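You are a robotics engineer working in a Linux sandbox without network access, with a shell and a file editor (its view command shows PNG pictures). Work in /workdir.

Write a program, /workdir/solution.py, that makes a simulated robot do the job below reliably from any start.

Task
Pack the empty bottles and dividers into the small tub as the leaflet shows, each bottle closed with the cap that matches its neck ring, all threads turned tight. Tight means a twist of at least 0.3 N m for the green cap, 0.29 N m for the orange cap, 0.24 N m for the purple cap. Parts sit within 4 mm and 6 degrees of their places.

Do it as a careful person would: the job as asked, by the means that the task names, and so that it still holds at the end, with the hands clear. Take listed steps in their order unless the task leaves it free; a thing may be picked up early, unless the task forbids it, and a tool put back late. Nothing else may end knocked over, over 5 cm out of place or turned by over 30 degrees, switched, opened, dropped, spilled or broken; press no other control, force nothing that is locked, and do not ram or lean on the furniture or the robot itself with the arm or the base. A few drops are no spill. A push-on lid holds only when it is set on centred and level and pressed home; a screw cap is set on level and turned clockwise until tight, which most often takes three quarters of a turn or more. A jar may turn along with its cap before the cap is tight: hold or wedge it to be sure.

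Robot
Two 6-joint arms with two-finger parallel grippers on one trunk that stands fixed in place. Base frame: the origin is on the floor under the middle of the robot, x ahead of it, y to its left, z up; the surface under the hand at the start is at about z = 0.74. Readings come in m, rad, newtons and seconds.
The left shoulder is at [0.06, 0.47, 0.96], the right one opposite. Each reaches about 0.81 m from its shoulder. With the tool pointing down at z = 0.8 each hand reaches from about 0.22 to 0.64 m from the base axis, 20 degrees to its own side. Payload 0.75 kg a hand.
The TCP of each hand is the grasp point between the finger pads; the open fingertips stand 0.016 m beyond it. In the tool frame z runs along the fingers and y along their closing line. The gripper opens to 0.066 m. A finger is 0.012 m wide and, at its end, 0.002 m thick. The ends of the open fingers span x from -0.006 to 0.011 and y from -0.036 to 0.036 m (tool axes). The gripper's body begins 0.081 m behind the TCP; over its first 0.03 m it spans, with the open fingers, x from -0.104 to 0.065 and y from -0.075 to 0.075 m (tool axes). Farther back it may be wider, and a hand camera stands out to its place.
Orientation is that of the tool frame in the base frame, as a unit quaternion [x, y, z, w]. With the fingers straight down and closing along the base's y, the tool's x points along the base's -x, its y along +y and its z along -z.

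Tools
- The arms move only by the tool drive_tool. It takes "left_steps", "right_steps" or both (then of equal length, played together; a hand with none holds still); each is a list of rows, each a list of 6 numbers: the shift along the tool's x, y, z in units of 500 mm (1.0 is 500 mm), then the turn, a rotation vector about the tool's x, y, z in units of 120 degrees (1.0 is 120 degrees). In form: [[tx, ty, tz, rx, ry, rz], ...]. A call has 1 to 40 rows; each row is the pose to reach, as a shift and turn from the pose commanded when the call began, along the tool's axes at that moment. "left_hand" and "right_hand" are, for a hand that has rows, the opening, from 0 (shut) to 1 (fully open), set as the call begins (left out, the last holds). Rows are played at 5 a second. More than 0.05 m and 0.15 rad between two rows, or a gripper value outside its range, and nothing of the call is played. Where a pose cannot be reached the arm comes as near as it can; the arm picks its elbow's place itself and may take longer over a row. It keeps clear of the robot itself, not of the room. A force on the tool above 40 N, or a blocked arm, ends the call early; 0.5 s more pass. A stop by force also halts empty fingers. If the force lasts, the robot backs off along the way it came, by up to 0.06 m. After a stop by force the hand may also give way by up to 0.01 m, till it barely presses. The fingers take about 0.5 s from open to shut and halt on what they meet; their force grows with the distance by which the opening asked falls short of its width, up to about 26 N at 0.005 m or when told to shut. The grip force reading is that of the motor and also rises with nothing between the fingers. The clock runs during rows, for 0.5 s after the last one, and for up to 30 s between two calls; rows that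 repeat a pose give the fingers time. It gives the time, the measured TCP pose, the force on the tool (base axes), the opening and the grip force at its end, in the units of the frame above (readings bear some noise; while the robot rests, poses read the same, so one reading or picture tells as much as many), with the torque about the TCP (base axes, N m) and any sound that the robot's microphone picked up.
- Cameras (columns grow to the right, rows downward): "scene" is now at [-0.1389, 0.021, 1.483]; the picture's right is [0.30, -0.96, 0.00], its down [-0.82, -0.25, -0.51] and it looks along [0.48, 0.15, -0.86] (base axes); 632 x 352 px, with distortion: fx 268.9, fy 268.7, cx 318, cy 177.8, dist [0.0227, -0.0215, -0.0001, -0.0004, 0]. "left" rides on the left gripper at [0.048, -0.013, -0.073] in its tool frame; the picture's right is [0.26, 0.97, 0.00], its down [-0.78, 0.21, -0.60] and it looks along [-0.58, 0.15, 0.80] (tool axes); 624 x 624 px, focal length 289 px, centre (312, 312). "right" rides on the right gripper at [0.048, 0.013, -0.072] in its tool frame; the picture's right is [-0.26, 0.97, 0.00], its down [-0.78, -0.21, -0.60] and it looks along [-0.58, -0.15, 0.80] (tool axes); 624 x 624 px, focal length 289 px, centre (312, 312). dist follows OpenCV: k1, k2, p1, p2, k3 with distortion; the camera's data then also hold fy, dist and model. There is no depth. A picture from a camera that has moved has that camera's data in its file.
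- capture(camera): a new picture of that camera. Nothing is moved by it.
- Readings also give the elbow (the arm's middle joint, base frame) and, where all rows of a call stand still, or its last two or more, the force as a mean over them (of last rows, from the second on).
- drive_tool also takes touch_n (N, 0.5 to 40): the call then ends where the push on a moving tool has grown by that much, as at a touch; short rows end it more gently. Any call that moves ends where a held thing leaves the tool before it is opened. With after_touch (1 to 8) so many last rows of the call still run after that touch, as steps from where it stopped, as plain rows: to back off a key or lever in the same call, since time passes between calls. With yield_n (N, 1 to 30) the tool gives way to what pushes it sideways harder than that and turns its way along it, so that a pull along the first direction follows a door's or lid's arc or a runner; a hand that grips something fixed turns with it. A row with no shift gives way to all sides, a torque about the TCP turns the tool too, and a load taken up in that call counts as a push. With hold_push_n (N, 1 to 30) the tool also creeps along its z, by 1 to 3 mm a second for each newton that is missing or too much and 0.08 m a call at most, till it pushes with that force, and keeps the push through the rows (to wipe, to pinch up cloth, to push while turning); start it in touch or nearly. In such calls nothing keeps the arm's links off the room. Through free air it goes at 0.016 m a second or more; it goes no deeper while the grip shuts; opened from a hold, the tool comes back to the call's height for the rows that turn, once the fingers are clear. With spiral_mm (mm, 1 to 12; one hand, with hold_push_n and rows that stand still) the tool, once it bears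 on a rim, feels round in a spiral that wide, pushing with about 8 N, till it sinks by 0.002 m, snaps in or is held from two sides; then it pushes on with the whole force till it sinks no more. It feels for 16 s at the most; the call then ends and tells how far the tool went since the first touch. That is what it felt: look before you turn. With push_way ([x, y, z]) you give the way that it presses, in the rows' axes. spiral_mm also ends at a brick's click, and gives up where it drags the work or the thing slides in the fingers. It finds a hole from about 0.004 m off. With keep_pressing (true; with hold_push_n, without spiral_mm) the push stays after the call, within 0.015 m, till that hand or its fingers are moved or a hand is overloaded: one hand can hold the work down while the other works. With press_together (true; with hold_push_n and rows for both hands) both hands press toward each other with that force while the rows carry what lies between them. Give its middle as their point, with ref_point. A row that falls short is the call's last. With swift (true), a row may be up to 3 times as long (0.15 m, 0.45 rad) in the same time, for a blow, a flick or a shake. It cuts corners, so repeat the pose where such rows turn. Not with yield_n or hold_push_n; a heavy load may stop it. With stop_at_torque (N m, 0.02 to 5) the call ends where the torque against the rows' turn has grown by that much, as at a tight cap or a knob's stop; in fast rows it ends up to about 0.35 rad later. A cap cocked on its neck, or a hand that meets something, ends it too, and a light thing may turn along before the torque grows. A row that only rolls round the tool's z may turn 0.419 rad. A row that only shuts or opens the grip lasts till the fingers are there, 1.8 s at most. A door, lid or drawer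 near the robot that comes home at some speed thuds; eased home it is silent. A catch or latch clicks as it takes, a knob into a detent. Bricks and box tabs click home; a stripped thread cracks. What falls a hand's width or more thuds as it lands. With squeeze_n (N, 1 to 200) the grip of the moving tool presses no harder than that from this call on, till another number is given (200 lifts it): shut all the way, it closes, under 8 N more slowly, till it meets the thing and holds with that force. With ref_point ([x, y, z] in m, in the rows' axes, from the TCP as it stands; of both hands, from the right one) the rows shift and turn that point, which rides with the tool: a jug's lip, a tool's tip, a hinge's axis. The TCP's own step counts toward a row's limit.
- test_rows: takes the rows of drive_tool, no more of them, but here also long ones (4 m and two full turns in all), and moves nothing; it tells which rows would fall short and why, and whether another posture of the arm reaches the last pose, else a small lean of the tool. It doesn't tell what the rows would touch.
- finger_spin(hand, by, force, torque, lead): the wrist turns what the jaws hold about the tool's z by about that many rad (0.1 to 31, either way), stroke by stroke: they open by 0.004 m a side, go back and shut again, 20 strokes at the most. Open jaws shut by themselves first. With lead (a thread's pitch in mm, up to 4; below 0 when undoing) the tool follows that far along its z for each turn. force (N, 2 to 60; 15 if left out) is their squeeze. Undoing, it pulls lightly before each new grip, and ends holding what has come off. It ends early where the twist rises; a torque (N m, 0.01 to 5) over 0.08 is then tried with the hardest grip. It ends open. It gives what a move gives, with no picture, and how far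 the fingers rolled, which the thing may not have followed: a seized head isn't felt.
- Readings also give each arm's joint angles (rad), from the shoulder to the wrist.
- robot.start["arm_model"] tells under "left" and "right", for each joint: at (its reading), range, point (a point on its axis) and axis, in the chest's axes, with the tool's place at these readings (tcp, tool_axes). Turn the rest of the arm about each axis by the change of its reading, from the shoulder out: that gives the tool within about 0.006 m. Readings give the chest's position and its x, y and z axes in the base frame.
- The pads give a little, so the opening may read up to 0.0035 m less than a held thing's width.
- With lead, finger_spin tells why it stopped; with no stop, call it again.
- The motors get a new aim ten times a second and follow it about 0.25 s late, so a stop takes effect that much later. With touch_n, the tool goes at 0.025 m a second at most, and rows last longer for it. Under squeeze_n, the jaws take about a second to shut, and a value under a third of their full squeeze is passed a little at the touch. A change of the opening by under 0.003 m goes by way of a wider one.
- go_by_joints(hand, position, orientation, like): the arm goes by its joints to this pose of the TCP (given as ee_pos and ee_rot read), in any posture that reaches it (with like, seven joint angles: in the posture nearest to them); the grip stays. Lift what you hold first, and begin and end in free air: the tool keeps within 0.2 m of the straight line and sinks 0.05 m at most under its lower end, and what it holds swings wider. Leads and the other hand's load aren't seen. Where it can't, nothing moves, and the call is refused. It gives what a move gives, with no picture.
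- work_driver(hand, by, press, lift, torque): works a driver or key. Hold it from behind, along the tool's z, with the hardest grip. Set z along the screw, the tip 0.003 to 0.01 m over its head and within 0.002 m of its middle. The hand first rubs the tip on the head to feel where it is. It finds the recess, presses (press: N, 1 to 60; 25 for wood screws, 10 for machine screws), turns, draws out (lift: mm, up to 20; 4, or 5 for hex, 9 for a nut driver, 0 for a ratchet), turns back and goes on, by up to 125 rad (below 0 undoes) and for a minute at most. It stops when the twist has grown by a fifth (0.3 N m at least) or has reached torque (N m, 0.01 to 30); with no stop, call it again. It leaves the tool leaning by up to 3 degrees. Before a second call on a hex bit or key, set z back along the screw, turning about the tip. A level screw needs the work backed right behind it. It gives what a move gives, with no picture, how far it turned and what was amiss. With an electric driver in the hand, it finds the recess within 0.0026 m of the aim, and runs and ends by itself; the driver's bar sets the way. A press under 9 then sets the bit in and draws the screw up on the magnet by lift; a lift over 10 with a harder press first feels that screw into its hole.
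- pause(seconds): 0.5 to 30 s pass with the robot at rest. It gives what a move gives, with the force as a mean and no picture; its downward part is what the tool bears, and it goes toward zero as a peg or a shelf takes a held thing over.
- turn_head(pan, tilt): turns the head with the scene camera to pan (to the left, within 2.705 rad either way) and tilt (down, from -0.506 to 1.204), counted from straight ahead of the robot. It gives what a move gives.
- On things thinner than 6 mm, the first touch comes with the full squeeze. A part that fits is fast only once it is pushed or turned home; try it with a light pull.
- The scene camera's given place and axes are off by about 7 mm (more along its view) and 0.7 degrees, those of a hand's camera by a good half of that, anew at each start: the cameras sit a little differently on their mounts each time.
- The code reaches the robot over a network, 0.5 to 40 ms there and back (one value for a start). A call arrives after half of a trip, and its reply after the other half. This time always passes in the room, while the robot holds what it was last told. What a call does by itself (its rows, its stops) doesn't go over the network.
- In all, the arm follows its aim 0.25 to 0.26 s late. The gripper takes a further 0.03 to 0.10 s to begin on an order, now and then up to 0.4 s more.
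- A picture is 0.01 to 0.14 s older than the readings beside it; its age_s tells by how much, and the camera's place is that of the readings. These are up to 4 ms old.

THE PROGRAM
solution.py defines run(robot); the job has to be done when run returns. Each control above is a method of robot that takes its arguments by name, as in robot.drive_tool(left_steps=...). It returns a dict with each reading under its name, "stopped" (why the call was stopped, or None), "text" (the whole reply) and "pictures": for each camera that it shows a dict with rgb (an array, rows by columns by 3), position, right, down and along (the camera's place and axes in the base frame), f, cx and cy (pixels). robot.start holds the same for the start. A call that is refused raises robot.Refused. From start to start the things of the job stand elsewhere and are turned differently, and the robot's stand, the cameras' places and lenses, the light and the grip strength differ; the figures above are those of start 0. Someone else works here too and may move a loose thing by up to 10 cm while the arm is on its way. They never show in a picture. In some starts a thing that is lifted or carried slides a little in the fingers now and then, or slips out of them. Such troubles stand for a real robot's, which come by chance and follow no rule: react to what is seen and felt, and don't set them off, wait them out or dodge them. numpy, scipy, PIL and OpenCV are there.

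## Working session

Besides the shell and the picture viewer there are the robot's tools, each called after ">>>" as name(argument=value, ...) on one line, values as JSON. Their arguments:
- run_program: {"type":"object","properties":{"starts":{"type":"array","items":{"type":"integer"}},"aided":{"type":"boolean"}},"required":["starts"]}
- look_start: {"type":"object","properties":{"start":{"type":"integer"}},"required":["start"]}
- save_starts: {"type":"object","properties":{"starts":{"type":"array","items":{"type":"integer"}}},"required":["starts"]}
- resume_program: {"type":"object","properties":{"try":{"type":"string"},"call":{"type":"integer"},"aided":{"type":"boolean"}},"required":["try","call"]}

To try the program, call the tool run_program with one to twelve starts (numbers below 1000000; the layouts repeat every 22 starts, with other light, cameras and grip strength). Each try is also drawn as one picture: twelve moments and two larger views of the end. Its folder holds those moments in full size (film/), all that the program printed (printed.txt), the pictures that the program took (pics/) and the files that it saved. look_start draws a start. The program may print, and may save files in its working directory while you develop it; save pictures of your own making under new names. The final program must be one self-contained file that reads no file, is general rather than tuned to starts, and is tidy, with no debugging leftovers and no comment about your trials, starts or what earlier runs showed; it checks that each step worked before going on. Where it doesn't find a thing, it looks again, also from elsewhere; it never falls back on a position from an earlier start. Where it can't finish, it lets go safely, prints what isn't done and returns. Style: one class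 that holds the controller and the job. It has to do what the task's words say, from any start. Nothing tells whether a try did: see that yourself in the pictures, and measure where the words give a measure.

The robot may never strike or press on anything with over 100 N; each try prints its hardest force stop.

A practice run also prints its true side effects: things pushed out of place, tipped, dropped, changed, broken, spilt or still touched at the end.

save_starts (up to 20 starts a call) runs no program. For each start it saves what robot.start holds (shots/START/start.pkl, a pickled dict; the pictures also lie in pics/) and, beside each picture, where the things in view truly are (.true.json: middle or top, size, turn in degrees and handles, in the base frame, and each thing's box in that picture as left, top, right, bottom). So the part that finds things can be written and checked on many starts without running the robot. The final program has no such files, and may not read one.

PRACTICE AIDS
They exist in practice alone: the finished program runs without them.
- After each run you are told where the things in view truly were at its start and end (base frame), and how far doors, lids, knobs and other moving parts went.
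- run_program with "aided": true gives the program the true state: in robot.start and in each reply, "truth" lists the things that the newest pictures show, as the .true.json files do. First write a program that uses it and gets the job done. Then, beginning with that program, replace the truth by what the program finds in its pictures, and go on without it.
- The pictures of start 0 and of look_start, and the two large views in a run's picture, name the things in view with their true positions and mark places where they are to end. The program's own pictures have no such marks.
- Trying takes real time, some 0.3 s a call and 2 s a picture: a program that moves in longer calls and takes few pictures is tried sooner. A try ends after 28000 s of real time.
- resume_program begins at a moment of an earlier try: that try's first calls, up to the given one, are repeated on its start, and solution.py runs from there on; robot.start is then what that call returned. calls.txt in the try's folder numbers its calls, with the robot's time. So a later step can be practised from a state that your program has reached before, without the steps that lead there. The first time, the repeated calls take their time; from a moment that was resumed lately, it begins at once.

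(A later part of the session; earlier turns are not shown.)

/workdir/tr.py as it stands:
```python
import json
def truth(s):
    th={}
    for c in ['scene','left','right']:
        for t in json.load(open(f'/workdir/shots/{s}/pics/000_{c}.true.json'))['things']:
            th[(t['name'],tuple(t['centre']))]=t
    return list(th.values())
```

```bash
cd /workdir && cat src/p_handling.py src/r_dividers.py src/s_bottles.py
```

```text
    # ---- Picking up and setting down ----

    def plan_carry(self, hands, thing, grasps, targets, target_cost, landing, others=()):
        """The best way to take the thing and set it on one of the targets, or None.

        The landing lists the shifts from the target that the thing passes on its way down.
        """
        solids, plans = self.solids(thing) + list(others), []
        for hand, (variants, cost) in itertools.product(hands, zip(grasps.poses, grasps.cost)):
            poses = thing.pose @ variants
            paths = np.stack([poses @ shift(z=-0.06), poses @ shift(z=-0.025), poses, shift(z=grasps.rise) @ poses], 1)
            pick = self.choose(hand, paths, cost, grasps.opening, solids, margin=0.0, comfort=0.012)
            if pick is None or plans and pick.cost > min(plan.cost for plan in plans):
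                continue
            plan = SimpleNamespace(hand=hand, thing=thing, grasps=grasps, grasp=variants[0], pick=pick,
                                   spin=variants[pick.index] @ invert(variants[0]), targets=targets, target_cost=target_cost,
                                   landing=shift(*np.vstack([landing, np.zeros(3)]).T))
            if self.plan_put(plan, plan.grasp, pick.joints[-1]):
                plan.cost = pick.cost + plan.put.cost
                plans.append(plan)
        return min(plans, key=lambda plan: plan.cost, default=None)

    def plan_put(self, plan, grasp, like=None):
        """Chooses among the plan's targets for a thing that is held like this."""
        plan.put = self.choose(plan.hand, plan.landing @ (plan.targets @ grasp)[:, None], plan.target_cost,
                               plan.grasps.opening, self.solids(plan.thing), margin=0.0, comfort=0.012, like=like)
        plan.target = plan.put and plan.targets[plan.put.index]
        return plan.put is not None

    def take(self, plan):
        """Grips the thing as planned and lifts it; False where it has moved or the fingers miss it."""
        hand, thing, grasps = plan.hand, plan.thing, plan.grasps
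        giver = OTHER[hand] if self.arm[OTHER[hand]].held is thing else None
        if not giver:
            self.park(OTHER[hand])
        self.travel(hand, plan.pick.joints[0], grasps.opening)
        if not self.look_at(thing, hand):
            return False
        goal = thing.pose @ plan.spin @ plan.grasp
        self.glide(hand, goal @ shift(z=-0.028))
        self.settle(hand, 0.0015)
        self.glide(hand, goal, step=0.012)
        self.settle(hand, 0.0015, tries=2)
        got = self.grip(hand, 0)
        self.note('take', hand, thing.kind, thing.sort, 'width', got, 'miss', self.miss(hand) * 1000)  #dev
        if not grasps.width[0] < got < grasps.width[1]:
            self.let_go(hand, grasps.opening)
            return False
        error = untwist(invert(self.pose(hand)) @ thing.pose @ plan.spin @ plan.grasp)
        if giver:
            self.let_go(giver, grasps.opening)
        self.set_held(hand, thing, twist(error * [1, 0, 1, 0, 1, 0]) @ invert(plan.grasp))  # the pads square it up
        self.arm[hand].held_width = got
        self.glide(hand, shift(z=grasps.rise) @ self.pose(hand), step=0.015)
        if giver:
            self.park(giver)
        return self.holds(hand)

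    def set_held(self, hand, thing, hold):
        """Notes the pose of the held thing in the tool's frame."""
        arm = self.arm[hand]
        arm.held, arm.hold, arm.load, thing.place = thing, hold, placed_balls(thing, hold), 'hand'

    def holds(self, hand):
        """Whether the fingers still have their thing between them."""
        arm = self.arm[hand]
        if arm.held:
            arm.held.pose = self.pose(hand) @ arm.hold
            if self.width(hand) < 0.6 * arm.held_width - 0.0002:
                self.note('lost', arm.held.kind, self.width(hand), arm.held_width)  #dev
                arm.held.place, arm.held, arm.load = 'lost', None, None
        return arm.held is not None

    def let_go(self, hand, opening, place='table'):
        """Opens the fingers and draws them back."""
        arm = self.arm[hand]
        if arm.held:
            arm.held.pose, arm.held.place = self.pose(hand) @ arm.hold, place
        arm.held = arm.load = None
        self.grip(hand, opening)
        self.glide(hand, shift(z=0.02) @ self.pose(hand) @ shift(z=-0.045))

    def bring_over(self, plan):
        """Carries the held thing to where its landing begins."""
        self.travel(plan.hand, plan.put.joints[0])
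        return self.holds(plan.hand)

    def lower(self, hand, goal, heights, focus=(0, 0, 0), limit=0.0045):
        """Comes down on the goal by way of these heights over it; False where something holds it up."""
        for height in heights:
            self.glide(hand, shift(z=height) @ goal, step=0.008)
            miss = self.miss(hand, shift(z=height) @ goal, focus)
            self.note('lower', height, miss * 1000)  #dev
            if miss[2] < -limit:
                return False
        return True

    # ---- Making room ----

    def owner(self, thing):
        """The hand on the thing's side of the rack."""
        return 'left' if thing.pose[1, 3] > self.rack.pose[1, 3] else 'right'

    def free_spots(self, thing, hand, keep_out, taker):
        """Free places within the hand's reach from which the taker can go on with the thing, and their cost."""
        bottle, side = thing.kind == 'bottle', SIDE[hand]
        x, y, yaw = grid(np.arange(self.edge + 0.03, self.back - 0.03, 0.02), side * np.arange(-0.2, 0.54, 0.015),
                         np.pi + rad([-40, -20, 0, 20, 40]) if bottle else rad([0, 90, 180, 270]))
        poses, balls = resting(thing.kind, (x, y, yaw)), balls_of(thing)
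        points = carry(poses, balls[:, :3])
        room = (gap(points, self.solids(thing)[1:] + keep_out) - balls[:, 3]).min(1)
        free = (room > 0.018) & (points[..., 0].min(1) > self.edge + 0.022) & (abs(points[..., 1]).max(1) < 0.52)
        poses, room, yaw = poses[free], room[free], yaw[free]
        cost = 60 * np.maximum(0.035 - room, 0) + 3 * abs(yaw - np.pi) * bottle
        if taker == hand:
            cost += 25 * abs(side * poses[:, 1, 3] - (0.5 if hand == self.capper else 0.3))
            cost += 10 * abs(poses[:, 0, 3] - self.edge - 0.06) * (not bottle)
        grasps = neck_grasps() if bottle else cap_grasps([0])
        paths = above(poses @ grasps.poses[0, 0] @ turn(2, 0 if bottle else 0.4 * side), 0, 0.1)
        joints, strain = self.strain(taker, paths)
        cost, joints = cost + strain.min(0), joints[strain.argmin(0), np.arange(len(paths))]
        best = np.argsort(cost)[:500]
        if bottle:
            room = self.clearance(taker, joints[best, 0], grasps.opening, self.solids(thing)[1:])
            cost[best] += 800 * np.maximum(0.01 - room, 0)
        return poses[best], cost[best]

    def set_down(self, plan):
        """Lays the held thing on the plan's spot on the table, and looks whether it lies there."""
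        hand, thing = plan.hand, plan.thing
        if not self.bring_over(plan) or not self.check_hold(hand, [hand]):
            return False
        self.lower(hand, plan.target @ invert(self.arm[hand].hold), (0.012, 0.0005))
        self.let_go(hand, plan.grasps.opening)
        thing.pose = plan.target
        return self.look_at(thing, hand)

    def put_aside(self, thing, keep_out=(), taker=None):
        """Lays a bottle or cap on a free spot, a bottle with its neck toward the robot."""
        for _ in range(5):
            if thing.place == 'lost':
                self.find_again(thing)
            grasps, plan = body_grasps() if thing.kind == 'bottle' else cap_grasps([0, 20, 35, 50]), None
            for hand in (self.owner(thing), OTHER[self.owner(thing)]):
                plan = plan or self.plan_carry([hand], thing, grasps, *self.free_spots(thing, hand, list(keep_out), taker or hand),
                                               [0.07 * Z])
            if plan is None:
                break
            self.note('aside', thing.kind, thing.sort, place_of(thing.pose), place_of(plan.target), plan.cost)  #dev
            if self.take(plan) and self.set_down(plan):
                return
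        raise RuntimeError('the %s %s could not be moved' % (thing.sort, thing.kind))

    # ---- Setting things into the tub ----

    def watch(self, plan):
        """Sends the other hand to where its camera sees the held thing come down, a divider from its side."""
        hand, point, toward = OTHER[plan.hand], plan.target[:3, 3] + 0.04 * Z, None
        if plan.thing.kind == 'divider':
            toward = heading(plan.target[:3, 1] * ((point - SHOULDER[hand]) @ plan.target[:3, 1]))
        others = [solid for joints in plan.put.joints for solid in self.arm_solids(plan.hand, joints)]
        view = self.choose_view(hand, point, 0.26, rad(50), toward, others)
        if view is not None:
            self.travel(hand, view, FULL_OPENING)

    def insert(self, plan, heights, tolerance):
        """Lowers the held thing into its place by way of these heights, steering by both cameras till it goes in."""
        hand, thing, arm = plan.hand, plan.thing, self.arm[plan.hand]
        foot = [-BOTTLE_HALF, 0, 0, 1] if thing.kind == 'bottle' else [0, 0, -DIVIDER_HEIGHT / 2, 1]
        seats = invert(self.tub.pose) @ plan.targets
        for _ in range(3):
            before = self.tub.pose
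            if not self.bring_over(plan):
                return False
            self.watch(plan)
            if not self.check_hold(hand, SIDE, self.tub):
                return False
            if distance(before, self.tub.pose) < 0.015:
                break
            plan.targets = self.tub.pose @ seats
            self.park(OTHER[hand])
            if not self.plan_put(plan, invert(arm.hold)):
                raise RuntimeError('the tub was moved out of reach')
        seat, looked = seats[plan.put.index], False
        for _ in range(8):
            goal, focus = self.tub.pose @ seat @ invert(arm.hold), (arm.hold @ foot)[:3]
            step = norm(self.miss(hand, shift(z=heights[0]) @ goal, focus)[:3])
            self.glide(hand, shift(z=heights[0]) @ goal)
            self.settle(hand, tolerance, focus, 6)
            self.tell(thing, 'hover', step, self.miss(hand, None, focus) * 1000)  #dev
            if looked and step < 5 * tolerance:
                self.lower(hand, goal, heights[1:2], focus) and self.settle(hand, tolerance, focus, 3)
                if self.lower(hand, goal, heights[2:], focus):
                    self.let_go(hand, plan.grasps.opening, 'tub')
                    return self.sits(thing, seat)
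                self.glide(hand, shift(z=heights[0] + 0.012 - self.pose(hand)[2, 3] + goal[2, 3]) @ self.pose(hand))
                looked = False
            else:
                looked = True
            if not self.check_hold(hand, SIDE, self.tub):
                return False
        raise RuntimeError('the %s %s does not go into the tub' % (thing.sort, thing.kind))

    def sits(self, thing, seat):
        """Looks whether a thing that was let go sits in its place; if not, it counts as lying where it is seen."""
        pictures, thing.pose = [self.snap(hand) for hand in SIDE], self.tub.pose @ seat
        shown = self.fit([thing, self.tub], pictures, lambda other: HELD[thing.kind] if other is thing else SETTLED)
        off = (thing.pose - self.tub.pose @ seat)[:3, 3]
        self.tell(thing, 'sits', shown, off * 1000)  #dev
        if shown[0] > SURE[thing.kind] and off[2] < 0.003:
            thing.pose = self.tub.pose @ seat
        else:
            thing.place = 'rim' if shown[0] > SURE[thing.kind] else 'lost'
        return thing.place == 'tub'

    def pack(self, thing, pick_up, heights, tolerance):
        """Gets a thing into the tub; pick_up takes it and returns the plan, or None if that failed."""
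        for _ in range(6):
            if thing.place == 'lost':
                self.find_again(thing)
            self.bring_tub()
            plan = pick_up()
            if plan and self.insert(plan, heights, tolerance):
                return
        raise RuntimeError('the %s %s could not be packed' % (thing.sort, thing.kind))
    # ---- Dividers ----

    def pick_up_divider(self, divider, slot):
        """Slot 0 takes the long divider, -1 and 1 the short ones; their middle is left free, where they cross it."""
        targets = self.tub.pose @ flat(slot * RIB, 0, abs(slot) * np.pi / 2 + np.array([0, np.pi]), FLOOR + DIVIDER_HEIGHT / 2)
        places, landing, plan = [-0.024, 0.024] if slot else [0], [0.13 * Z, 0.06 * Z], None
        if divider.place != 'hand':
            plan = self.plan_carry(SIDE, divider, divider_grasps(places, 0.115), targets, 0, landing)
        if plan is None or divider.place == 'rack' and plan.cost > 8:
            if divider.place != 'hand' and not self.hold_out(divider):
                return None
            plan = self.plan_carry([self.capper], divider, divider_grasps(places, 0.01), targets, 0, landing,
                                   self.arm_solids(self.holder))
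        if plan is None:
            raise RuntimeError('the %s divider cannot be handed over' % divider.sort)
        self.note('divider', plan.hand, plan.pick.cost, plan.put.cost, plan.pick.room)  #dev
        return plan if self.take(plan) else None

    def hold_out(self, divider):
        """The holding arm takes a divider that is too far for the other one by its end, and holds it out."""
        side = SIDE[self.holder]
        end = side * np.sign(divider.pose[1, 0])
        targets = flat(np.arange(0.3, 0.42, 0.02), -0.02 * side, end * side * np.pi / 2, TABLE + 0.18)
        grasps = divider_grasps([end * (DIVIDER_LENGTH[divider.sort] / 2 - 0.03)], 0.115)
        grasps.cost = 30 * (grasps.poses[:, 0, 0, 2] + 0.6 * end) ** 2
        plan = self.plan_carry([self.holder], divider, grasps, targets, 0, [0.001 * Z])
        if plan is None:
            raise RuntimeError('the %s divider is out of reach' % divider.sort)
        return self.take(plan) and self.bring_over(plan) and self.check_hold(self.holder, [self.holder])

    def pack_dividers(self):
        for divider, slot in zip(self.all('divider'), (0, 1, -1)):
            self.pack(divider, lambda: self.pick_up_divider(divider, slot), (0.104, 0.076, 0.055, 0.03, 0.001), 0.0008)
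    # ---- Bottles ----

    def row_of(self, hand):
        """The row of cells on the hand's side, as the sign of its y in the tub."""
        toward_holder = (SHOULDER[self.holder] - self.tub.pose[:3, 3]) @ self.tub.pose[:3, 1] > 0
        return 1 if toward_holder == (hand == self.holder) else -1

    def in_cell(self, colour, row):
        """The bottle in this cell, or None."""
        return next((bottle for bottle in self.all('bottle', sort=colour, place='tub')
                     if (invert(self.tub.pose) @ bottle.pose)[1, 3] * row > 0), None)

    def pick_up_bottle(self, bottle):
        """Takes it by the neck, for the nearer free cell of its colour; it may have to be laid round first."""
        for _ in range(2):
            for hand in (self.owner(bottle), OTHER[self.owner(bottle)]):
                row = self.row_of(hand) * (-1 if self.in_cell(bottle.sort, self.row_of(hand)) else 1)
                targets = self.tub.pose @ cell(bottle.sort, row) @ turn(2, rad(np.arange(0, 360, 10))) @ UPRIGHT
                landing = [0.075 * row * self.tub.pose[:3, 1] + 0.125 * Z, 0.11 * Z, 0.05 * Z]
                plan = self.plan_carry([hand], bottle, neck_grasps(), targets, 0, landing)
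                if plan:
                    return plan if self.take(plan) else None
            self.put_aside(bottle, self.station_room())
        return None

    def pack_bottles(self):
        for colour in COLUMNS:
            for bottle in sorted(self.all('bottle', sort=colour), key=lambda bottle: self.owner(bottle) != self.holder):
                self.pack(bottle, lambda: self.pick_up_bottle(bottle), (0.11, 0.08, 0.05, 0.025, 0.001), 0.0015)
```

```bash
cd /workdir && cat src/t_caps.py src/u_finish.py src/z_dev.py t/full.py build.py
```

```text
    # ---- Caps ----

    def plan_cap(self, cap, bottle):
        """The capping hand comes straight down, its wrist wound back for a long clockwise stroke."""
        hand, grasps = self.capper, cap_grasps([0])
        targets = shift(*mouth(bottle)) @ turn(2, rad(np.arange(0, 360, 15)))
        wound = -SIDE[hand] * inverse(hand, targets @ grasps.poses[0, 0])[0][0, :, 5]
        return self.plan_carry([hand], cap, grasps, targets, 4 * abs(wound + 2.5), [0.06 * Z])

    def pick_up_cap(self, bottle):
        """Takes a cap for the bottle; one that lies out of reach is passed on by way of the table."""
        for cap in self.all('cap', sort=bottle.sort, place='lost'):
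            self.find_again(cap)
        cap = min(self.all('cap', sort=bottle.sort, place='table'),
                  key=lambda cap: norm(cap.pose[:3, 3] - SHOULDER[self.capper]))
        plan = self.plan_cap(cap, bottle)
        if plan is None or plan.pick.cost > 9:
            self.put_aside(cap, self.station_room(), self.capper)
            plan = self.plan_cap(cap, bottle)
        return plan if plan and self.take(plan) and self.bring_over(plan) else None

    def hold_neck(self, bottle):
        """A level grip of the bottle's neck, under the cap's place, from the holding arm's side."""
        hand, before = self.holder, mouth(bottle)
        inward = heading(-self.row_of(hand) * self.tub.pose[:3, 1])
        yaw, pitch = grid(rad(np.arange(-25, 26, 5)), rad([86, 90, 94]))
        poses = shift(*before - 0.027 * Z) @ tool(inward + yaw, pitch, np.pi) @ shift(z=-0.007)
        paths = poses[:, None] @ shift(z=np.array([-0.055, -0.03, 0]))
        hold = self.choose(hand, paths, (yaw / 0.3) ** 2 + ((pitch - np.pi / 2) / 0.1) ** 2, 0.046, self.solids(bottle),
                           margin=0.0, comfort=0.012)
        if hold is None:
            raise RuntimeError('the neck of the %s bottle is out of reach' % bottle.sort)
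        self.travel(hand, hold.joints[0], 0.046)
        if not self.look_at(bottle, hand):
            return False
        _, near, there = shift(*mouth(bottle) - before) @ hold.path
        self.glide(hand, near)
        self.settle(hand, 0.0015)
        self.glide(hand, there, step=0.012)
        got = self.grip(hand, 0)
        self.note('hold', got, self.miss(hand) * 1000, hold.cost, hold.room)  #dev
        return 0.018 < got < 0.036

    def free_neck(self):
        if self.width(self.holder) < 0.04:
            self.grip(self.holder, 0.046)
            self.glide(self.holder, self.pose(self.holder) @ shift(z=-0.055))

    def set_cap(self, plan, bottle):
        """Sets the held cap level on the neck; tells whether it has sunk onto the start of the thread."""
        hand, arm = self.capper, self.arm[self.capper]
        plan.targets = shift(*mouth(bottle) - plan.targets[0, :3, 3]) @ plan.targets
        if not self.holds(hand) or not self.plan_put(plan, invert(arm.hold)):
            return False
        if distance(self.pose(hand), plan.put.path[0]) > 0.012:
            self.bring_over(plan)
        for _ in range(3):
            if not self.check_hold(hand, SIDE, bottle):
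                return False
            goal = shift(*mouth(bottle) - plan.target[:3, 3]) @ plan.target @ invert(arm.hold)
            self.glide(hand, shift(z=0.014) @ goal)
            self.settle(hand, 0.0008, arm.hold[:3, 3])
            self.tell(arm.held, 'cap hover', untwist(arm.hold @ plan.grasp) * 1000)  #dev
            self.glide(hand, shift(z=-0.003) @ goal, step=0.006, rest=(1,))
            self.tell(arm.held, 'cap down', self.miss(hand, goal) * 1000)  #dev
            if self.miss(hand, goal)[2] > -0.004:
                if distance(arm.hold, invert(plan.grasp)) > 0.003:
                    self.regrip(bottle)
                return True
            self.glide(hand, shift(z=0.045) @ goal)
        return False

    def wrist(self):
        """How far the capping hand is turned clockwise."""
        return -SIDE[self.capper] * self.joints(self.capper)[5]

    def roll(self, angle, sink=0.0, step=0.3, **options):
        """Turns the capping hand about its own axis (clockwise, seen from above) and follows a thread down."""
        hand, count = self.capper, int(abs(angle) / step) + 1
        part = np.arange(1, count + 1) / count
        done = self.play(hand, self.arm[hand].command @ turn(2, angle * part) @ shift(z=sink * part), **options)
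        self.arm[hand].aim = self.joints(hand)
        return done

    def regrip(self, bottle, wrist=-2.5):
        """Takes a new, square grip of the cap on the bottle, with the wrist at this angle."""
        hand, arm = self.capper, self.arm[self.capper]
        centre = (self.pose(hand) @ arm.hold)[:3, 3]
        self.grip(hand, 0.04)
        self.glide(hand, shift(*centre[:2], mouth(bottle)[2] + 0.0125) @ tool(heading(-self.pose(hand)[:3, 0])))
        self.roll(wrist - self.wrist(), step=0.4)
        got = self.grip(hand, 0)
        self.note('regrip', got, self.pose(hand)[:3, 3])  #dev
        self.set_held(hand, arm.held, invert(cap_grasps([0]).poses[0, 0]))

    def screw(self, bottle):
        """Turns the cap stroke by stroke until it is snug; one that jams early or never takes is taken off again."""
        hand, turned = self.capper, 0.0
        for stroke in range(4):
            if stroke:
                self.regrip(bottle)
            start = self.wrist()
            free = self.roll(2.7 - start, 0.002, stop_at_torque=0.14)
            turned += self.wrist() - start
            self.tell(self.arm[hand].held, 'stroke', np.degrees(turned), free, self.pose(hand)[:3, 3])  #dev
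            if not free:
                break
        if not free and turned > rad(200):
            return True
        self.roll(-2.7 - self.wrist(), -0.002)
        self.glide(hand, shift(z=0.045) @ self.pose(hand), step=0.008)
        return False

    def tighten(self, wanted):
        """Turns on in small steps; returns the greatest twist, less the wrist's own friction."""
        hand, most = self.capper, 0.0
        for _ in range(20):
            self.roll(rad(3), step=0.03)
            first = self.state[hand + '_ft_torque'][2]
            self.play(hand, [self.arm[hand].command] * 2)
            most = max(most, (first + self.state[hand + '_ft_torque'][2]) / 2 - 0.05)
            self.note('tighten', first, self.state[hand + '_ft_torque'][2], self.state[self.holder + '_ft_torque'][2])  #dev
            if most > wanted:
                break
        return most

    def close_bottle(self, colour):
        """Screws a cap onto the bottle in the holding arm's row, while that arm keeps the bottle from turning."""
        plan = None
        for _ in range(6):
            self.free_neck()
            if not self.holds(self.capper):
                self.bring_tub()
            bottle = self.in_cell(colour, self.row_of(self.holder))
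            if not self.holds(self.capper):
                plan = self.pick_up_cap(bottle)
            if plan and self.hold_neck(bottle) and self.set_cap(plan, bottle) and self.screw(bottle):
                plan.thing.twist = self.tighten(1.25 * TIGHT[colour])
                self.let_go(self.capper, 0.042, 'tub')
                self.free_neck()
                plan.thing.pose = shift(*mouth(bottle) - 0.004 * Z)
                self.tell(plan.thing, 'closed', plan.thing.twist)  #dev
                return
        raise RuntimeError('a bottle could not be closed with its %s cap' % colour)

    def close_bottles(self):
        """The holding arm reaches only the nearer row, so the tub is turned round for the other one."""
        for turns in (0, 1):
            self.bring_tub(turns)
            for colour in COLUMNS:
                self.close_bottle(colour)
                self.checkpoint('cap%d%s' % (turns, colour))  #dev
    # ---- The last check ----

    def inspect(self):
        """Looks at the packed tub from several sides; returns each cap with the way from it to the middle of its cell."""
        point, pictures, caps = self.tub.pose[:3, 3] + 0.11 * Z, [], self.all('cap', place='tub')
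        for hand, turns in ((self.holder, [0]), (self.capper, [-1.3, 0, 1.3])):
            self.park(OTHER[hand])
            for toward in heading(point - SHOULDER[hand]) + np.array(turns):
                view = self.choose_view(hand, point, 0.25, rad(35), toward)
                if view is not None:
                    self.travel(hand, view, FULL_OPENING)
                    pictures.append(self.snap(hand))
        if not self.spot(self.tub, pictures):
            self.find_again(self.tub)
        shown = self.fit([self.tub] + caps, pictures, lambda thing: SETTLED if thing is self.tub else [0.003, 0.003, 0.001, 0, 0, 0])
        ways = []
        for cap, share in zip(caps, shown[1:]):
            middle = self.tub.pose @ cell(cap.sort, np.sign((invert(self.tub.pose) @ cap.pose)[1, 3]))
            ways.append((cap, (middle - cap.pose)[:3, 3] * [1, 1, 0]))
            self.tell(cap, 'inspect', share, self.tub.pose[:3, :3].T @ ways[-1][1] * -1000)  #dev
        return ways

    def shift_bottle(self, cap, way):
        """Lifts a bottle a little by its cap and sets it down this much farther."""
        hand, grasps = self.capper, cap_grasps([0])
        solids = [solid for other in self.all('cap', place='tub') if other is not cap for solid in solids_of(other)]
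        grasp = self.choose(hand, above(cap.pose @ grasps.poses[0], 0.05, 0), 0, 0.042, solids)
        if grasp is None:
            return
        self.travel(hand, grasp.joints[0], 0.042)
        if not self.look_at(cap, hand):
            return
        goal = cap.pose @ grasps.poses[0, grasp.index]
        self.glide(hand, goal, step=0.012)
        self.settle(hand, 0.0008)
        if grasps.width[0] < self.grip(hand, 0) < grasps.width[1]:
            start = self.pose(hand)
            end = shift(*way + start[:3, :3] @ ((invert(start) @ goal)[:3, 3] * -X) * 0) @ start
            self.glide(hand, shift(z=0.004) @ end, step=0.003)
            self.settle(hand, 0.0006, (0, 0, 0.15))
            self.glide(hand, end, step=0.003)
            self.tell(cap, 'shifted', self.miss(hand) * 1000)  #dev
            cap.pose = shift(*way) @ cap.pose
        self.grip(hand, 0.042)
        self.glide(hand, shift(z=0.05) @ self.pose(hand))

    def centre_bottles(self):
        """The bottles have play in their cells: those that stand off the middle are set right. Returns the worst offset."""
        for attempt in range(4):
            ways = self.inspect()
            astray = [(cap, way) for cap, way in ways if norm(way) > (0.0028 if attempt else 0.0022)]
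            if not astray or attempt == 3:
                return max(norm(way) for _, way in ways)
            for cap, way in astray:
                self.shift_bottle(cap, way)

    # ---- The job ----

    def do_job(self):
        self.survey(self.survey_pictures())
        for thing in self.things:
            if thing.place == 'lost':
                self.find_again(thing)
        self.choose_sides()
        self.checkpoint('survey')  #dev
        self.pack_dividers()
        self.checkpoint('dividers')  #dev
        self.pack_bottles()
        self.checkpoint('bottles')  #dev
        self.close_bottles()
        if self.centre_bottles() > 0.004:
            print('Not done: a bottle stands more than 4 mm off the middle of its cell.')

    def give_up(self):
        """Lays down what the hands hold."""
        for hand, arm in self.arm.items():
            if self.holds(hand):
                thing = arm.held
                x, y = grid(np.arange(self.edge + 0.1, self.back - 0.1, 0.02), SIDE[hand] * np.arange(0.1, 0.5, 0.02))
                spot = np.c_[x, y, 0 * x + TABLE + 0.02][gap(np.c_[x, y, 0 * x + TABLE + 0.02], self.solids()[1:]).argmax()]
                pose = shift(*spot) @ tool(0)
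                balls = carry(pose, arm.load[:, :3])[:, 2] - arm.load[:, 3]
                pose = shift(z=TABLE - min(balls.min(), spot[2] - 0.016)) @ pose
                self.travel(hand, inverse(hand, shift(z=0.12) @ pose)[0][0])
                self.glide(hand, pose, step=0.012)
                self.let_go(hand, FULL_OPENING)

    def report(self):
        """Prints what isn't done."""
        for thing in self.things:
            if thing.kind in ('divider', 'bottle', 'cap') and thing.place != 'tub':
                print('Not done: a %s %s is not in its place.' % (thing.sort, thing.kind))
            elif thing.kind == 'cap' and thing.twist < TIGHT[thing.sort]:
                print('Not done: a %s cap is not tight.' % thing.sort)

    def run(self):
        try:
            self.do_job()
        except (RuntimeError, self.robot.Refused) as trouble:
            print('Stopped early: %s.' % trouble)
            self.note(traceback.format_exc())  #dev
            for step in (self.free_neck, self.give_up):
                with contextlib.suppress(RuntimeError, self.robot.Refused):
                    step()
        for hand in SIDE:
            with contextlib.suppress(RuntimeError, self.robot.Refused):
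                self.park(hand)
        self.report()
import pickle, time, os, traceback
np.set_printoptions(precision=4,suppress=True,linewidth=220)
COL={'lime':'green','peach':'orange','cherry':'purple'}
def from_truth(t):
    w=t['name'].split(); c=t['centre']; yaw=rad(t['yaw']); kind=w[-1]
    if kind=='tub': return kind,'small',flat(c[0],c[1],yaw,c[2]-0.045)
    if kind=='bottle': return kind,COL[w[1]],flat(c[0],c[1],yaw-np.pi/2,c[2]+(0.001 if t['tilt']>80 else 0))@turn(1,rad(t['tilt']-90))
    return kind,w[0],flat(c[0],c[1],yaw,c[2]+(0.0005 if kind=='cap' else 0))
def short(x):
    if isinstance(x,(float,np.floating)): return f'{x:.4g}'
    if isinstance(x,(list,tuple,np.ndarray)): return '['+' '.join(f'{v:.1f}' if isinstance(x,np.ndarray) and abs(x).max()>3.2 else short(v) for v in x)+']'
    return str(x)
class Dev(Packer):
    calls=0; kept=0; true=None; record=True
    def __init__(self,robot):
        if not robot.start.get('pictures') or 'left' not in robot.start['pictures']:
            robot.start['pictures']=pickle.load(open('/workdir/shots/0/start.pkl','rb'))['pictures']
        super().__init__(robot)
    def note(self,*a):
        with open('out.txt','a') as f: print(f"[{self.calls} t={self.state.get('clock')}]",*map(short,a),file=f)
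    def keep(self,picture):
        self.kept+=1; picture.id=self.kept
        if self.record: cv2.imwrite(f'k{self.kept:03d}.jpg',picture.rgb[...,::-1],[1,95]); cv2.imwrite(f'k{self.kept:03d}.png',picture.free*255)
    def fit(self,things,pictures,spreads):
        before=[t.pose for t in self.things]; index=[i for t in things for i,u in enumerate(self.things) if u is t]
        r=super().fit(things,pictures,spreads)
        if self.record and self.capper:
            P=[{k:v for k,v in vars(p).items() if k not in('rgb','free')} for p in pictures]
            with open('fits.pkl','ab') as f: pickle.dump(dict(call=self.calls,things=self.things,before=before,index=index,pictures=P,spreads=[spreads(t) for t in things],arm=self.arm,shown=r,truth=self.true,tool={h:self.pose(h) for h in SIDE}),f)
        return r
    def trace(self,hand,tag=''):
        s=self.state; extra=[l for l in s['text'].split('\n') if not l.startswith(('left_','right_','chest','head','clock')) and 'joints allow' not in l and not l.startswith(('stops so far','stopped in'))]
        if s['stopped'] or extra: self.note('!!',hand,s['stopped'],*extra,[f.name for f in traceback.extract_stack()[-6:-1]])
        with open('trace.txt','a') as f: print(self.calls,s['clock'],hand[0],tag,self.pose(hand)[:3,3],(self.miss(hand)*1000).round(1),'q',self.joints(hand).round(2),'F',s[hand+'_force'],'T',s[hand+'_ft_torque'],'w',self.width(hand),file=f)
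    def truths(self,thing,p):
        T=[t for t in self.true or [] if from_truth(t)[:2]==(thing.kind,thing.sort)]
        return min(T,key=lambda t:norm(from_truth(t)[2][:3,3]-p[:3,3]),default=None)
    def tell(self,thing,tag='',*a):
        h=next((h for h in SIDE if self.arm[h].held is thing),None); p=self.pose(h)@self.arm[h].hold if h and tag!='held' else thing.pose
        t=self.truths(thing,p); more=[]
        if t:
            T=from_truth(t)[2]; more=['| err',(p-T)[:3,3]*1000,'tilt',t['tilt']]; tt=self.truths(self.tub,self.tub.pose)
            if thing is self.tub: more+=['yaw',np.degrees(wrap(place_of(p)[2]-place_of(T)[2],np.pi))]
            elif tt and norm((p-self.tub.pose)[:2,3])<0.13:
                U=from_truth(tt)[2]; U=U@turn(2,np.pi*(U[:3,0]@self.tub.pose[:3,0]<0))
                more+=['in tub',(invert(self.tub.pose)@p)[:3,3]*1000,'true',(invert(U)@T)[:3,3]*1000]
        self.note(tag,thing.kind,thing.sort,f'k{self.kept}',*a,*more)
    def truth_world(self,truth):
        self.things=[make(k,s,'rack' if k=='divider' else 'table',p) for k,s,p in map(from_truth,truth)]
        self.tub=self.all('tub')[0]; D=self.all('divider')
        self.rack=make('rack','wooden','table',flat(*np.mean([d.pose[:2,3] for d in D],0),heading(D[0].pose[:3,0]),TABLE)); self.things.append(self.rack)
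    def checkpoint(self,name):
        d={k:v for k,v in self.__dict__.items() if k not in('robot','state','last_sights')}
        pickle.dump(d,open(f'cp_{name}.pkl','wb')); self.note('checkpoint',name,'call',self.calls,'cpu',time.process_time())
    def restore(self,path):
        self.__dict__.update(pickle.load(open(path,'rb')))
class Counting:
    def __init__(s,robot,owner): s.r=robot; s.o=owner; s.Refused=robot.Refused; s.start=robot.start
    def __getattr__(s,k):
        f=getattr(s.r,k)
        def g(**a):
            r=f(**a); s.o.calls+=1; s.o.true=r.get('truth') or s.o.true; return r
        return g
def dev_run(robot,cls,main):
    b=cls(robot); b.robot=Counting(robot,b)
    try: main(b)
    except Exception: b.note(traceback.format_exc())
    b.note('cpu',time.process_time())
def which_start():
    return int(os.getcwd().rstrip('/').split('start')[-1].split('_')[0])
def run(robot): dev_run(robot,Dev,lambda b:b.run())
import sys,glob,re
# usage: build.py final | build.py dev [tail.py]
parts=sorted(glob.glob('/workdir/src/[a-y]_*.py')); mode=sys.argv[1]
txt=''
for p in parts:
    s=open(p).read().rstrip('\n')+'\n'
    txt+=('\n' if s.startswith('    ') else '\n\n' if txt else '')+s
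if mode=='final':
    txt=''.join(l for l in txt.splitlines(True) if not l.rstrip().endswith('#dev'))
    txt=txt.replace('Refused as why:','Refused:')
    txt+='\n\n'+open('/workdir/src/z_run.py').read()
else:
    txt+='\n\n'+open('/workdir/src/z_dev.py').read()
    open('/workdir/lib.py','w').write(txt)
    if len(sys.argv)>2: txt+='\n\n'+open(sys.argv[2]).read()
if mode=='final' or len(sys.argv)>2: open('/workdir/solution.py','w').write(txt)
```

```bash
cd /workdir && cat src/q_tub.py; cat pv.py; rm -f k0*.jpg k0*.png
```

```text
    # ---- Bringing the tub into reach ----

    def station_cost(self, places, capper):
        """How badly the tub serves at these places, with its +y side toward the holding arm.

        The capping arm has to come straight down on that row, the other one to reach it from the side.
        """
        poses, holder = flat(*places.T), OTHER[capper]
        row = carry(poses, np.array([[x, CELL[1], 0] for x in (-CELL[0], CELL[0])]))[..., :2]
        near, far = (norm(row - SHOULDER[hand][:2], axis=-1).max(1) for hand in (capper, holder))
        askew = wrap(heading(SHOULDER[holder][:2] - row.mean(1)) - places[:, 2] - np.pi / 2)
        rack = gap(poses[:, :3, 3] + (TABLE + 0.012) * Z, solids_of(self.rack))
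        cost = ((np.maximum(near - 0.51, 0) / 0.01) ** 2 + (np.maximum(far - 0.69, 0) / 0.015) ** 2 + (askew / 0.12) ** 2
                + (np.maximum(0.15 - rack, 0) / 0.008) ** 2 + (np.maximum(self.edge + 0.13 - places[:, 0], 0) / 0.015) ** 2)
        for divider in self.all('divider', place='rack'):
            cost += (np.maximum(0.03 - tub_room(places, placed_balls(divider, divider.pose)), 0) / 0.003) ** 2
        return cost

    def choose_sides(self):
        """The arm that has the more room beside the rack screws the caps on; the tub's station is on its side."""
        options = []
        for hand, side in SIDE.items():
            places = np.stack(grid(np.arange(0.3, 0.55, 0.005), side * np.arange(0.05, 0.35, 0.005),
                                   np.pi / 2 + side * rad(np.arange(40, 90, 3))), -1)
            cost = self.station_cost(places, hand) + 30 * side * self.rack.pose[1, 3]
            options.append((cost.min(), hand, places[cost.argmin()]))
        _, self.capper, self.station = min(options)
        self.holder = OTHER[self.capper]

    def station_room(self):
        """Where nothing may lie, so that the tub can be turned round."""
        return [block(shift(*self.station[:2], TABLE), [0, 0, 0.2], 0.125)]

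    def tub_way(self, goal):
        """Places (x, y, yaw) along which the tub can slide to the goal, around the rack and loose things."""
        start, step, turns = place_of(self.tub.pose), 0.015, 18
        axes = [start[0] + step * np.arange(-28, 20), start[1] + step * np.arange(-38, 39), start[2] + np.arange(turns) * np.pi / turns]
        axes[0] = axes[0][(axes[0] > min(self.edge + 0.07, start[0] - step)) & (axes[0] < max(0.7, start[0] + step))]
        axes[1] = axes[1][abs(axes[1]) < max(0.34, abs(start[1]) + step)]
        places = np.stack(np.meshgrid(*axes, indexing='ij'), -1)
        fixed = [placed_balls(thing, thing.pose) for thing in [self.rack] + self.all('divider', place='rack')]
        fixed.append([[self.back + 1, start[1], 0, 1]])
        loose = [placed_balls(thing, thing.pose) for thing in self.all('bottle', place='table') + self.all('cap', place='table')]
        toll = 1 + (np.maximum(0.03 - tub_room(places, np.vstack(fixed)), 0) / 0.005) ** 2
        if loose:
            toll += 4 * np.clip(1 - tub_room(places, np.vstack(loose)) / 0.02, 0, 1)
        toll += 20 * np.maximum(places[..., 0] - 0.55, 0)
        index = np.arange(toll.size).reshape(toll.shape)
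        tails, heads, lengths = [], [], []
        for move in list(itertools.product((-1, 0, 1), repeat=3))[:13]:
            inner = tuple(slice(max(d, 0), n + min(d, 0)) for d, n in zip(move[:2], toll.shape))
            tails.append(index[inner].ravel())
            heads.append(np.roll(index, move, (0, 1, 2))[inner].ravel())
            lengths.append(norm(move) * (toll.flat[tails[-1]] + toll.flat[heads[-1]]))
        graph = sparse.csr_matrix((np.concatenate(lengths), (np.concatenate(tails), np.concatenate(heads))), (toll.size,) * 2)
        first, last = (index.flat[(norm(places[..., :2] - end[:2], axis=-1) + abs(wrap(places[..., 2] - end[2], np.pi))).argmin()]
                       for end in (start, goal))
        previous, nodes = csgraph.dijkstra(graph, False, last, return_predecessors=True)[1], [first]
        while nodes[-1] != last:
            nodes.append(previous[nodes[-1]])
        way = np.vstack([start, places.reshape(-1, 3)[nodes[1:-1]], goal])
        way[:, 2] = np.unwrap(way[:, 2], period=np.pi)
        for _ in range(3):
            way[1:-1] = (way[:-2] + 2 * way[1:-1] + way[2:]) / 4
        return way

    def drag_tub(self, way):
        """Pinches the wall where that takes the tub farthest along the way, and slides it there."""
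        grasps, cargo, drag = wall_grasps(), self.cargo(self.tub), None
        poses = flat(*way.T, TABLE) @ grasps.poses[:, None]
        paths = np.concatenate([poses[:, :1] @ shift(z=-0.06), poses], 1)
        solids, balls = self.solids(self.tub, *cargo), hand_balls(grasps.opening)
        inside = gap(carry(poses[:, 0], balls[:, :3]), [solid for thing in cargo for solid in solids_of(thing)]) - balls[:, 3]
        cost = np.where(inside.min(1) > 0.002, grasps.cost, np.inf)
        for count in range(len(way), 1, -1):
            options = [self.choose(hand, paths[:, :count + 1], cost, grasps.opening, solids) for hand in self.free_hands()]
            drag = min(filter(None, options), key=lambda option: option.cost, default=None)
            if drag:
                break
        if drag is None:
            raise RuntimeError('the tub is out of reach')
        hand = drag.hand
        self.note('drag', hand, count, len(way), way[0], way[count - 1], drag.cost)  #dev
        self.park(OTHER[hand])
        self.travel(hand, drag.joints[0], grasps.opening)
        if not self.look_at(self.tub, hand):
            return
        goal = self.tub.pose @ grasps.poses[drag.index]
        self.glide(hand, goal @ shift(z=-0.028))
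        self.settle(hand, 0.002)
        self.glide(hand, goal, step=0.012)
        if grasps.width[0] < self.grip(hand, 0) < grasps.width[1]:
            self.note('pinch', self.width(hand), self.miss(hand) * 1000)  #dev
            hold = invert(self.pose(hand)) @ self.tub.pose
            self.follow(hand, np.vstack([np.linspace(a, b, 3)[1:] for a, b in zip(drag.joints[1:], drag.joints[2:])]))
            self.settle(hand, 0.003, tries=2)
            self.move(self.tub, flat(*place_of(self.pose(hand) @ hold), TABLE))
        self.let_go(hand, grasps.opening)
        self.look_at(self.tub, hand)

    def steer_tub(self, goal):
        """Slides and turns the full tub toward the goal: the fingers, dipped in among the necks, push the bottles."""
        hand, step = self.capper, goal - place_of(self.tub.pose)
        step[2] = np.clip(step[2], -1.7, 1.7)
        play = np.r_[0.006 * step[:2] / max(norm(step[:2]), 0.01), PADDLE_PLAY * np.clip(step[2] / 0.05, -1, 1)]
        grasps = shift(z=PADDLE_HEIGHT) @ tool(rad([90, -90]))
        moves = np.vstack([np.linspace(0, step + play, 12), step])

        def path(grasp):
            poses = flat(*(place_of(self.tub.pose) + moves).T, TABLE) @ grasp
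            return np.concatenate([above(poses[:1], 0.1)[0], poses])

        paddle = self.choose(hand, np.array([path(grasp) for grasp in grasps]), 0, PADDLE_WIDTH, [])
        if paddle is None:
            raise RuntimeError('the tub is out of reach')
        self.park(OTHER[hand])
        self.travel(hand, paddle.joints[0], PADDLE_WIDTH)
        if not self.look_at(self.tub, hand):
            return
        poses = path(grasps[paddle.index])
        if self.lower(hand, poses[1], (0.05, 0)):
            self.glide(hand, poses[-2], step=0.008, angle=0.07)
            self.tell(self.tub, 'steered', step, self.miss(hand) * 1000)  #dev
            self.glide(hand, poses[-1], step=0.008)
            self.move(self.tub, poses[-1] @ invert(grasps[paddle.index]))
        self.glide(hand, shift(z=0.1) @ self.pose(hand), step=0.012)
        self.look_at(self.tub, hand)

    def clear_way(self, way):
        """Lays aside what lies in the tub's way or at its station; tells whether anything did."""
        keep_out = [block(flat(*place, TABLE), [*TUB_HALF, 0.2]) for place in way] + self.station_room()
        moved = False
        for thing in sorted(self.all('bottle', place='table') + self.all('cap', place='table'),
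                            key=lambda thing: (thing.kind != 'bottle', -abs(thing.pose[1, 3]))):
            balls = placed_balls(thing, thing.pose)
            if (gap(balls[:, :3], keep_out[2:]) - balls[:, 3]).min() < 0.008:
                self.put_aside(thing, keep_out)
                moved = True
        return moved

    def bring_tub(self, half_turns=0):
        """Slides the tub to where both arms can work on it; a full one can also be turned round."""
        least = self.station_cost(self.station[None], self.capper)[0]
        yaw = place_of(self.tub.pose)[2]
        left = wrap(self.station[2] - yaw, np.pi) + half_turns * np.pi
        for attempt in range(12):
            place = place_of(self.tub.pose)
            left, yaw = left - wrap(place[2] - yaw), place[2]
            cost = self.station_cost(np.array([place, place + [0, 0, np.pi]]), self.capper).min()
            self.note('station', place, self.station, cost - least, left) if attempt else 0  #dev
            if cost < least + (3 if attempt else 6) and (abs(left) < 1 or not half_turns):
                return
            if len(self.all('bottle', place='tub')) == 6:
                self.steer_tub(np.r_[self.station[:2], yaw + left])
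            else:
                way = self.tub_way(self.station)
                if not self.clear_way(way):
                    self.drag_tub(way)
        raise RuntimeError('the tub could not be brought into reach')
# offline helpers for the perception
import pickle,glob,sys,json
from lib import *
from tr import truth
STARTS=[0,1,2,3,4,5,6,7,9,14,17,18]
def load(s):
    D=pickle.load(open(glob.glob(f'/workdir/runs/02[45]_start{s}/survey.pkl')[0],'rb'))
    for d in D: d['pic']['rgb']=cv2.imdecode(d['pic']['rgb'],1)
    return D
def true_things(s): return [SimpleNamespace(kind=k,sort=so,pose=p,place='table') for k,so,p in map(from_truth,truth(s))]
def sheet(I,cols,out='v/a.png',z=1):
    I=list(I)
    while len(I)%cols: I.append(I[0]*0)
    im=np.vstack([np.hstack(I[i:i+cols]) for i in range(0,len(I),cols)])
    cv2.imwrite(out,cv2.resize(im,None,fx=z,fy=z,interpolation=cv2.INTER_AREA)[...,::-1])
class Replay:
    Refused=Exception
    def __init__(r,s): r.start=pickle.load(open(f'/workdir/shots/{s}/start.pkl','rb'))
    def capture(r,camera): return dict(pictures={camera:r.pic})
class Quiet(Dev):
    def note(self,*a):
        if self.verbose: print(*a)
    verbose=False
def survey_of(s):
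    b=Quiet(Replay(s)); P=[]
    for d in load(s)[1:]:
        b.state=d['state']; b.robot.pic=d['pic']; P.append(b.snap(d['cam']))
    return b,P
def calibrated(s):
    b,P=survey_of(s); A=pickle.load(open(f'v/cal{s}.pkl','rb'))
    for h in SIDE: b.arm[h].offset=A[h].offset; b.arm[h].mount=A[h].mount; b.arm[h].seat=A[h].seat; b.arm[h].gain[:]=A[h].gain
    for p in P: p.pose=b.camera(p)
    return b,P
def draw(p,sights,z=1,box=None):
    im=cv2.convertScaleAbs(p.rgb,alpha=1.4); x0,y0,w=box or (0,0,624)
    im=cv2.resize(im[y0:y0+w,x0:x0+w],None,fx=z,fy=z,interpolation=cv2.INTER_CUBIC)
    for x in sights:
        if x.picture is p:
            for u,m in zip(project(p,carry(x.thing.pose,x.points)),x.match): cv2.circle(im,(((u-[x0,y0]+0.5)*z-0.5)*8).astype(int),8,(255,255,0) if m else (255,0,0),-1,cv2.LINE_AA,3)
    return im
```

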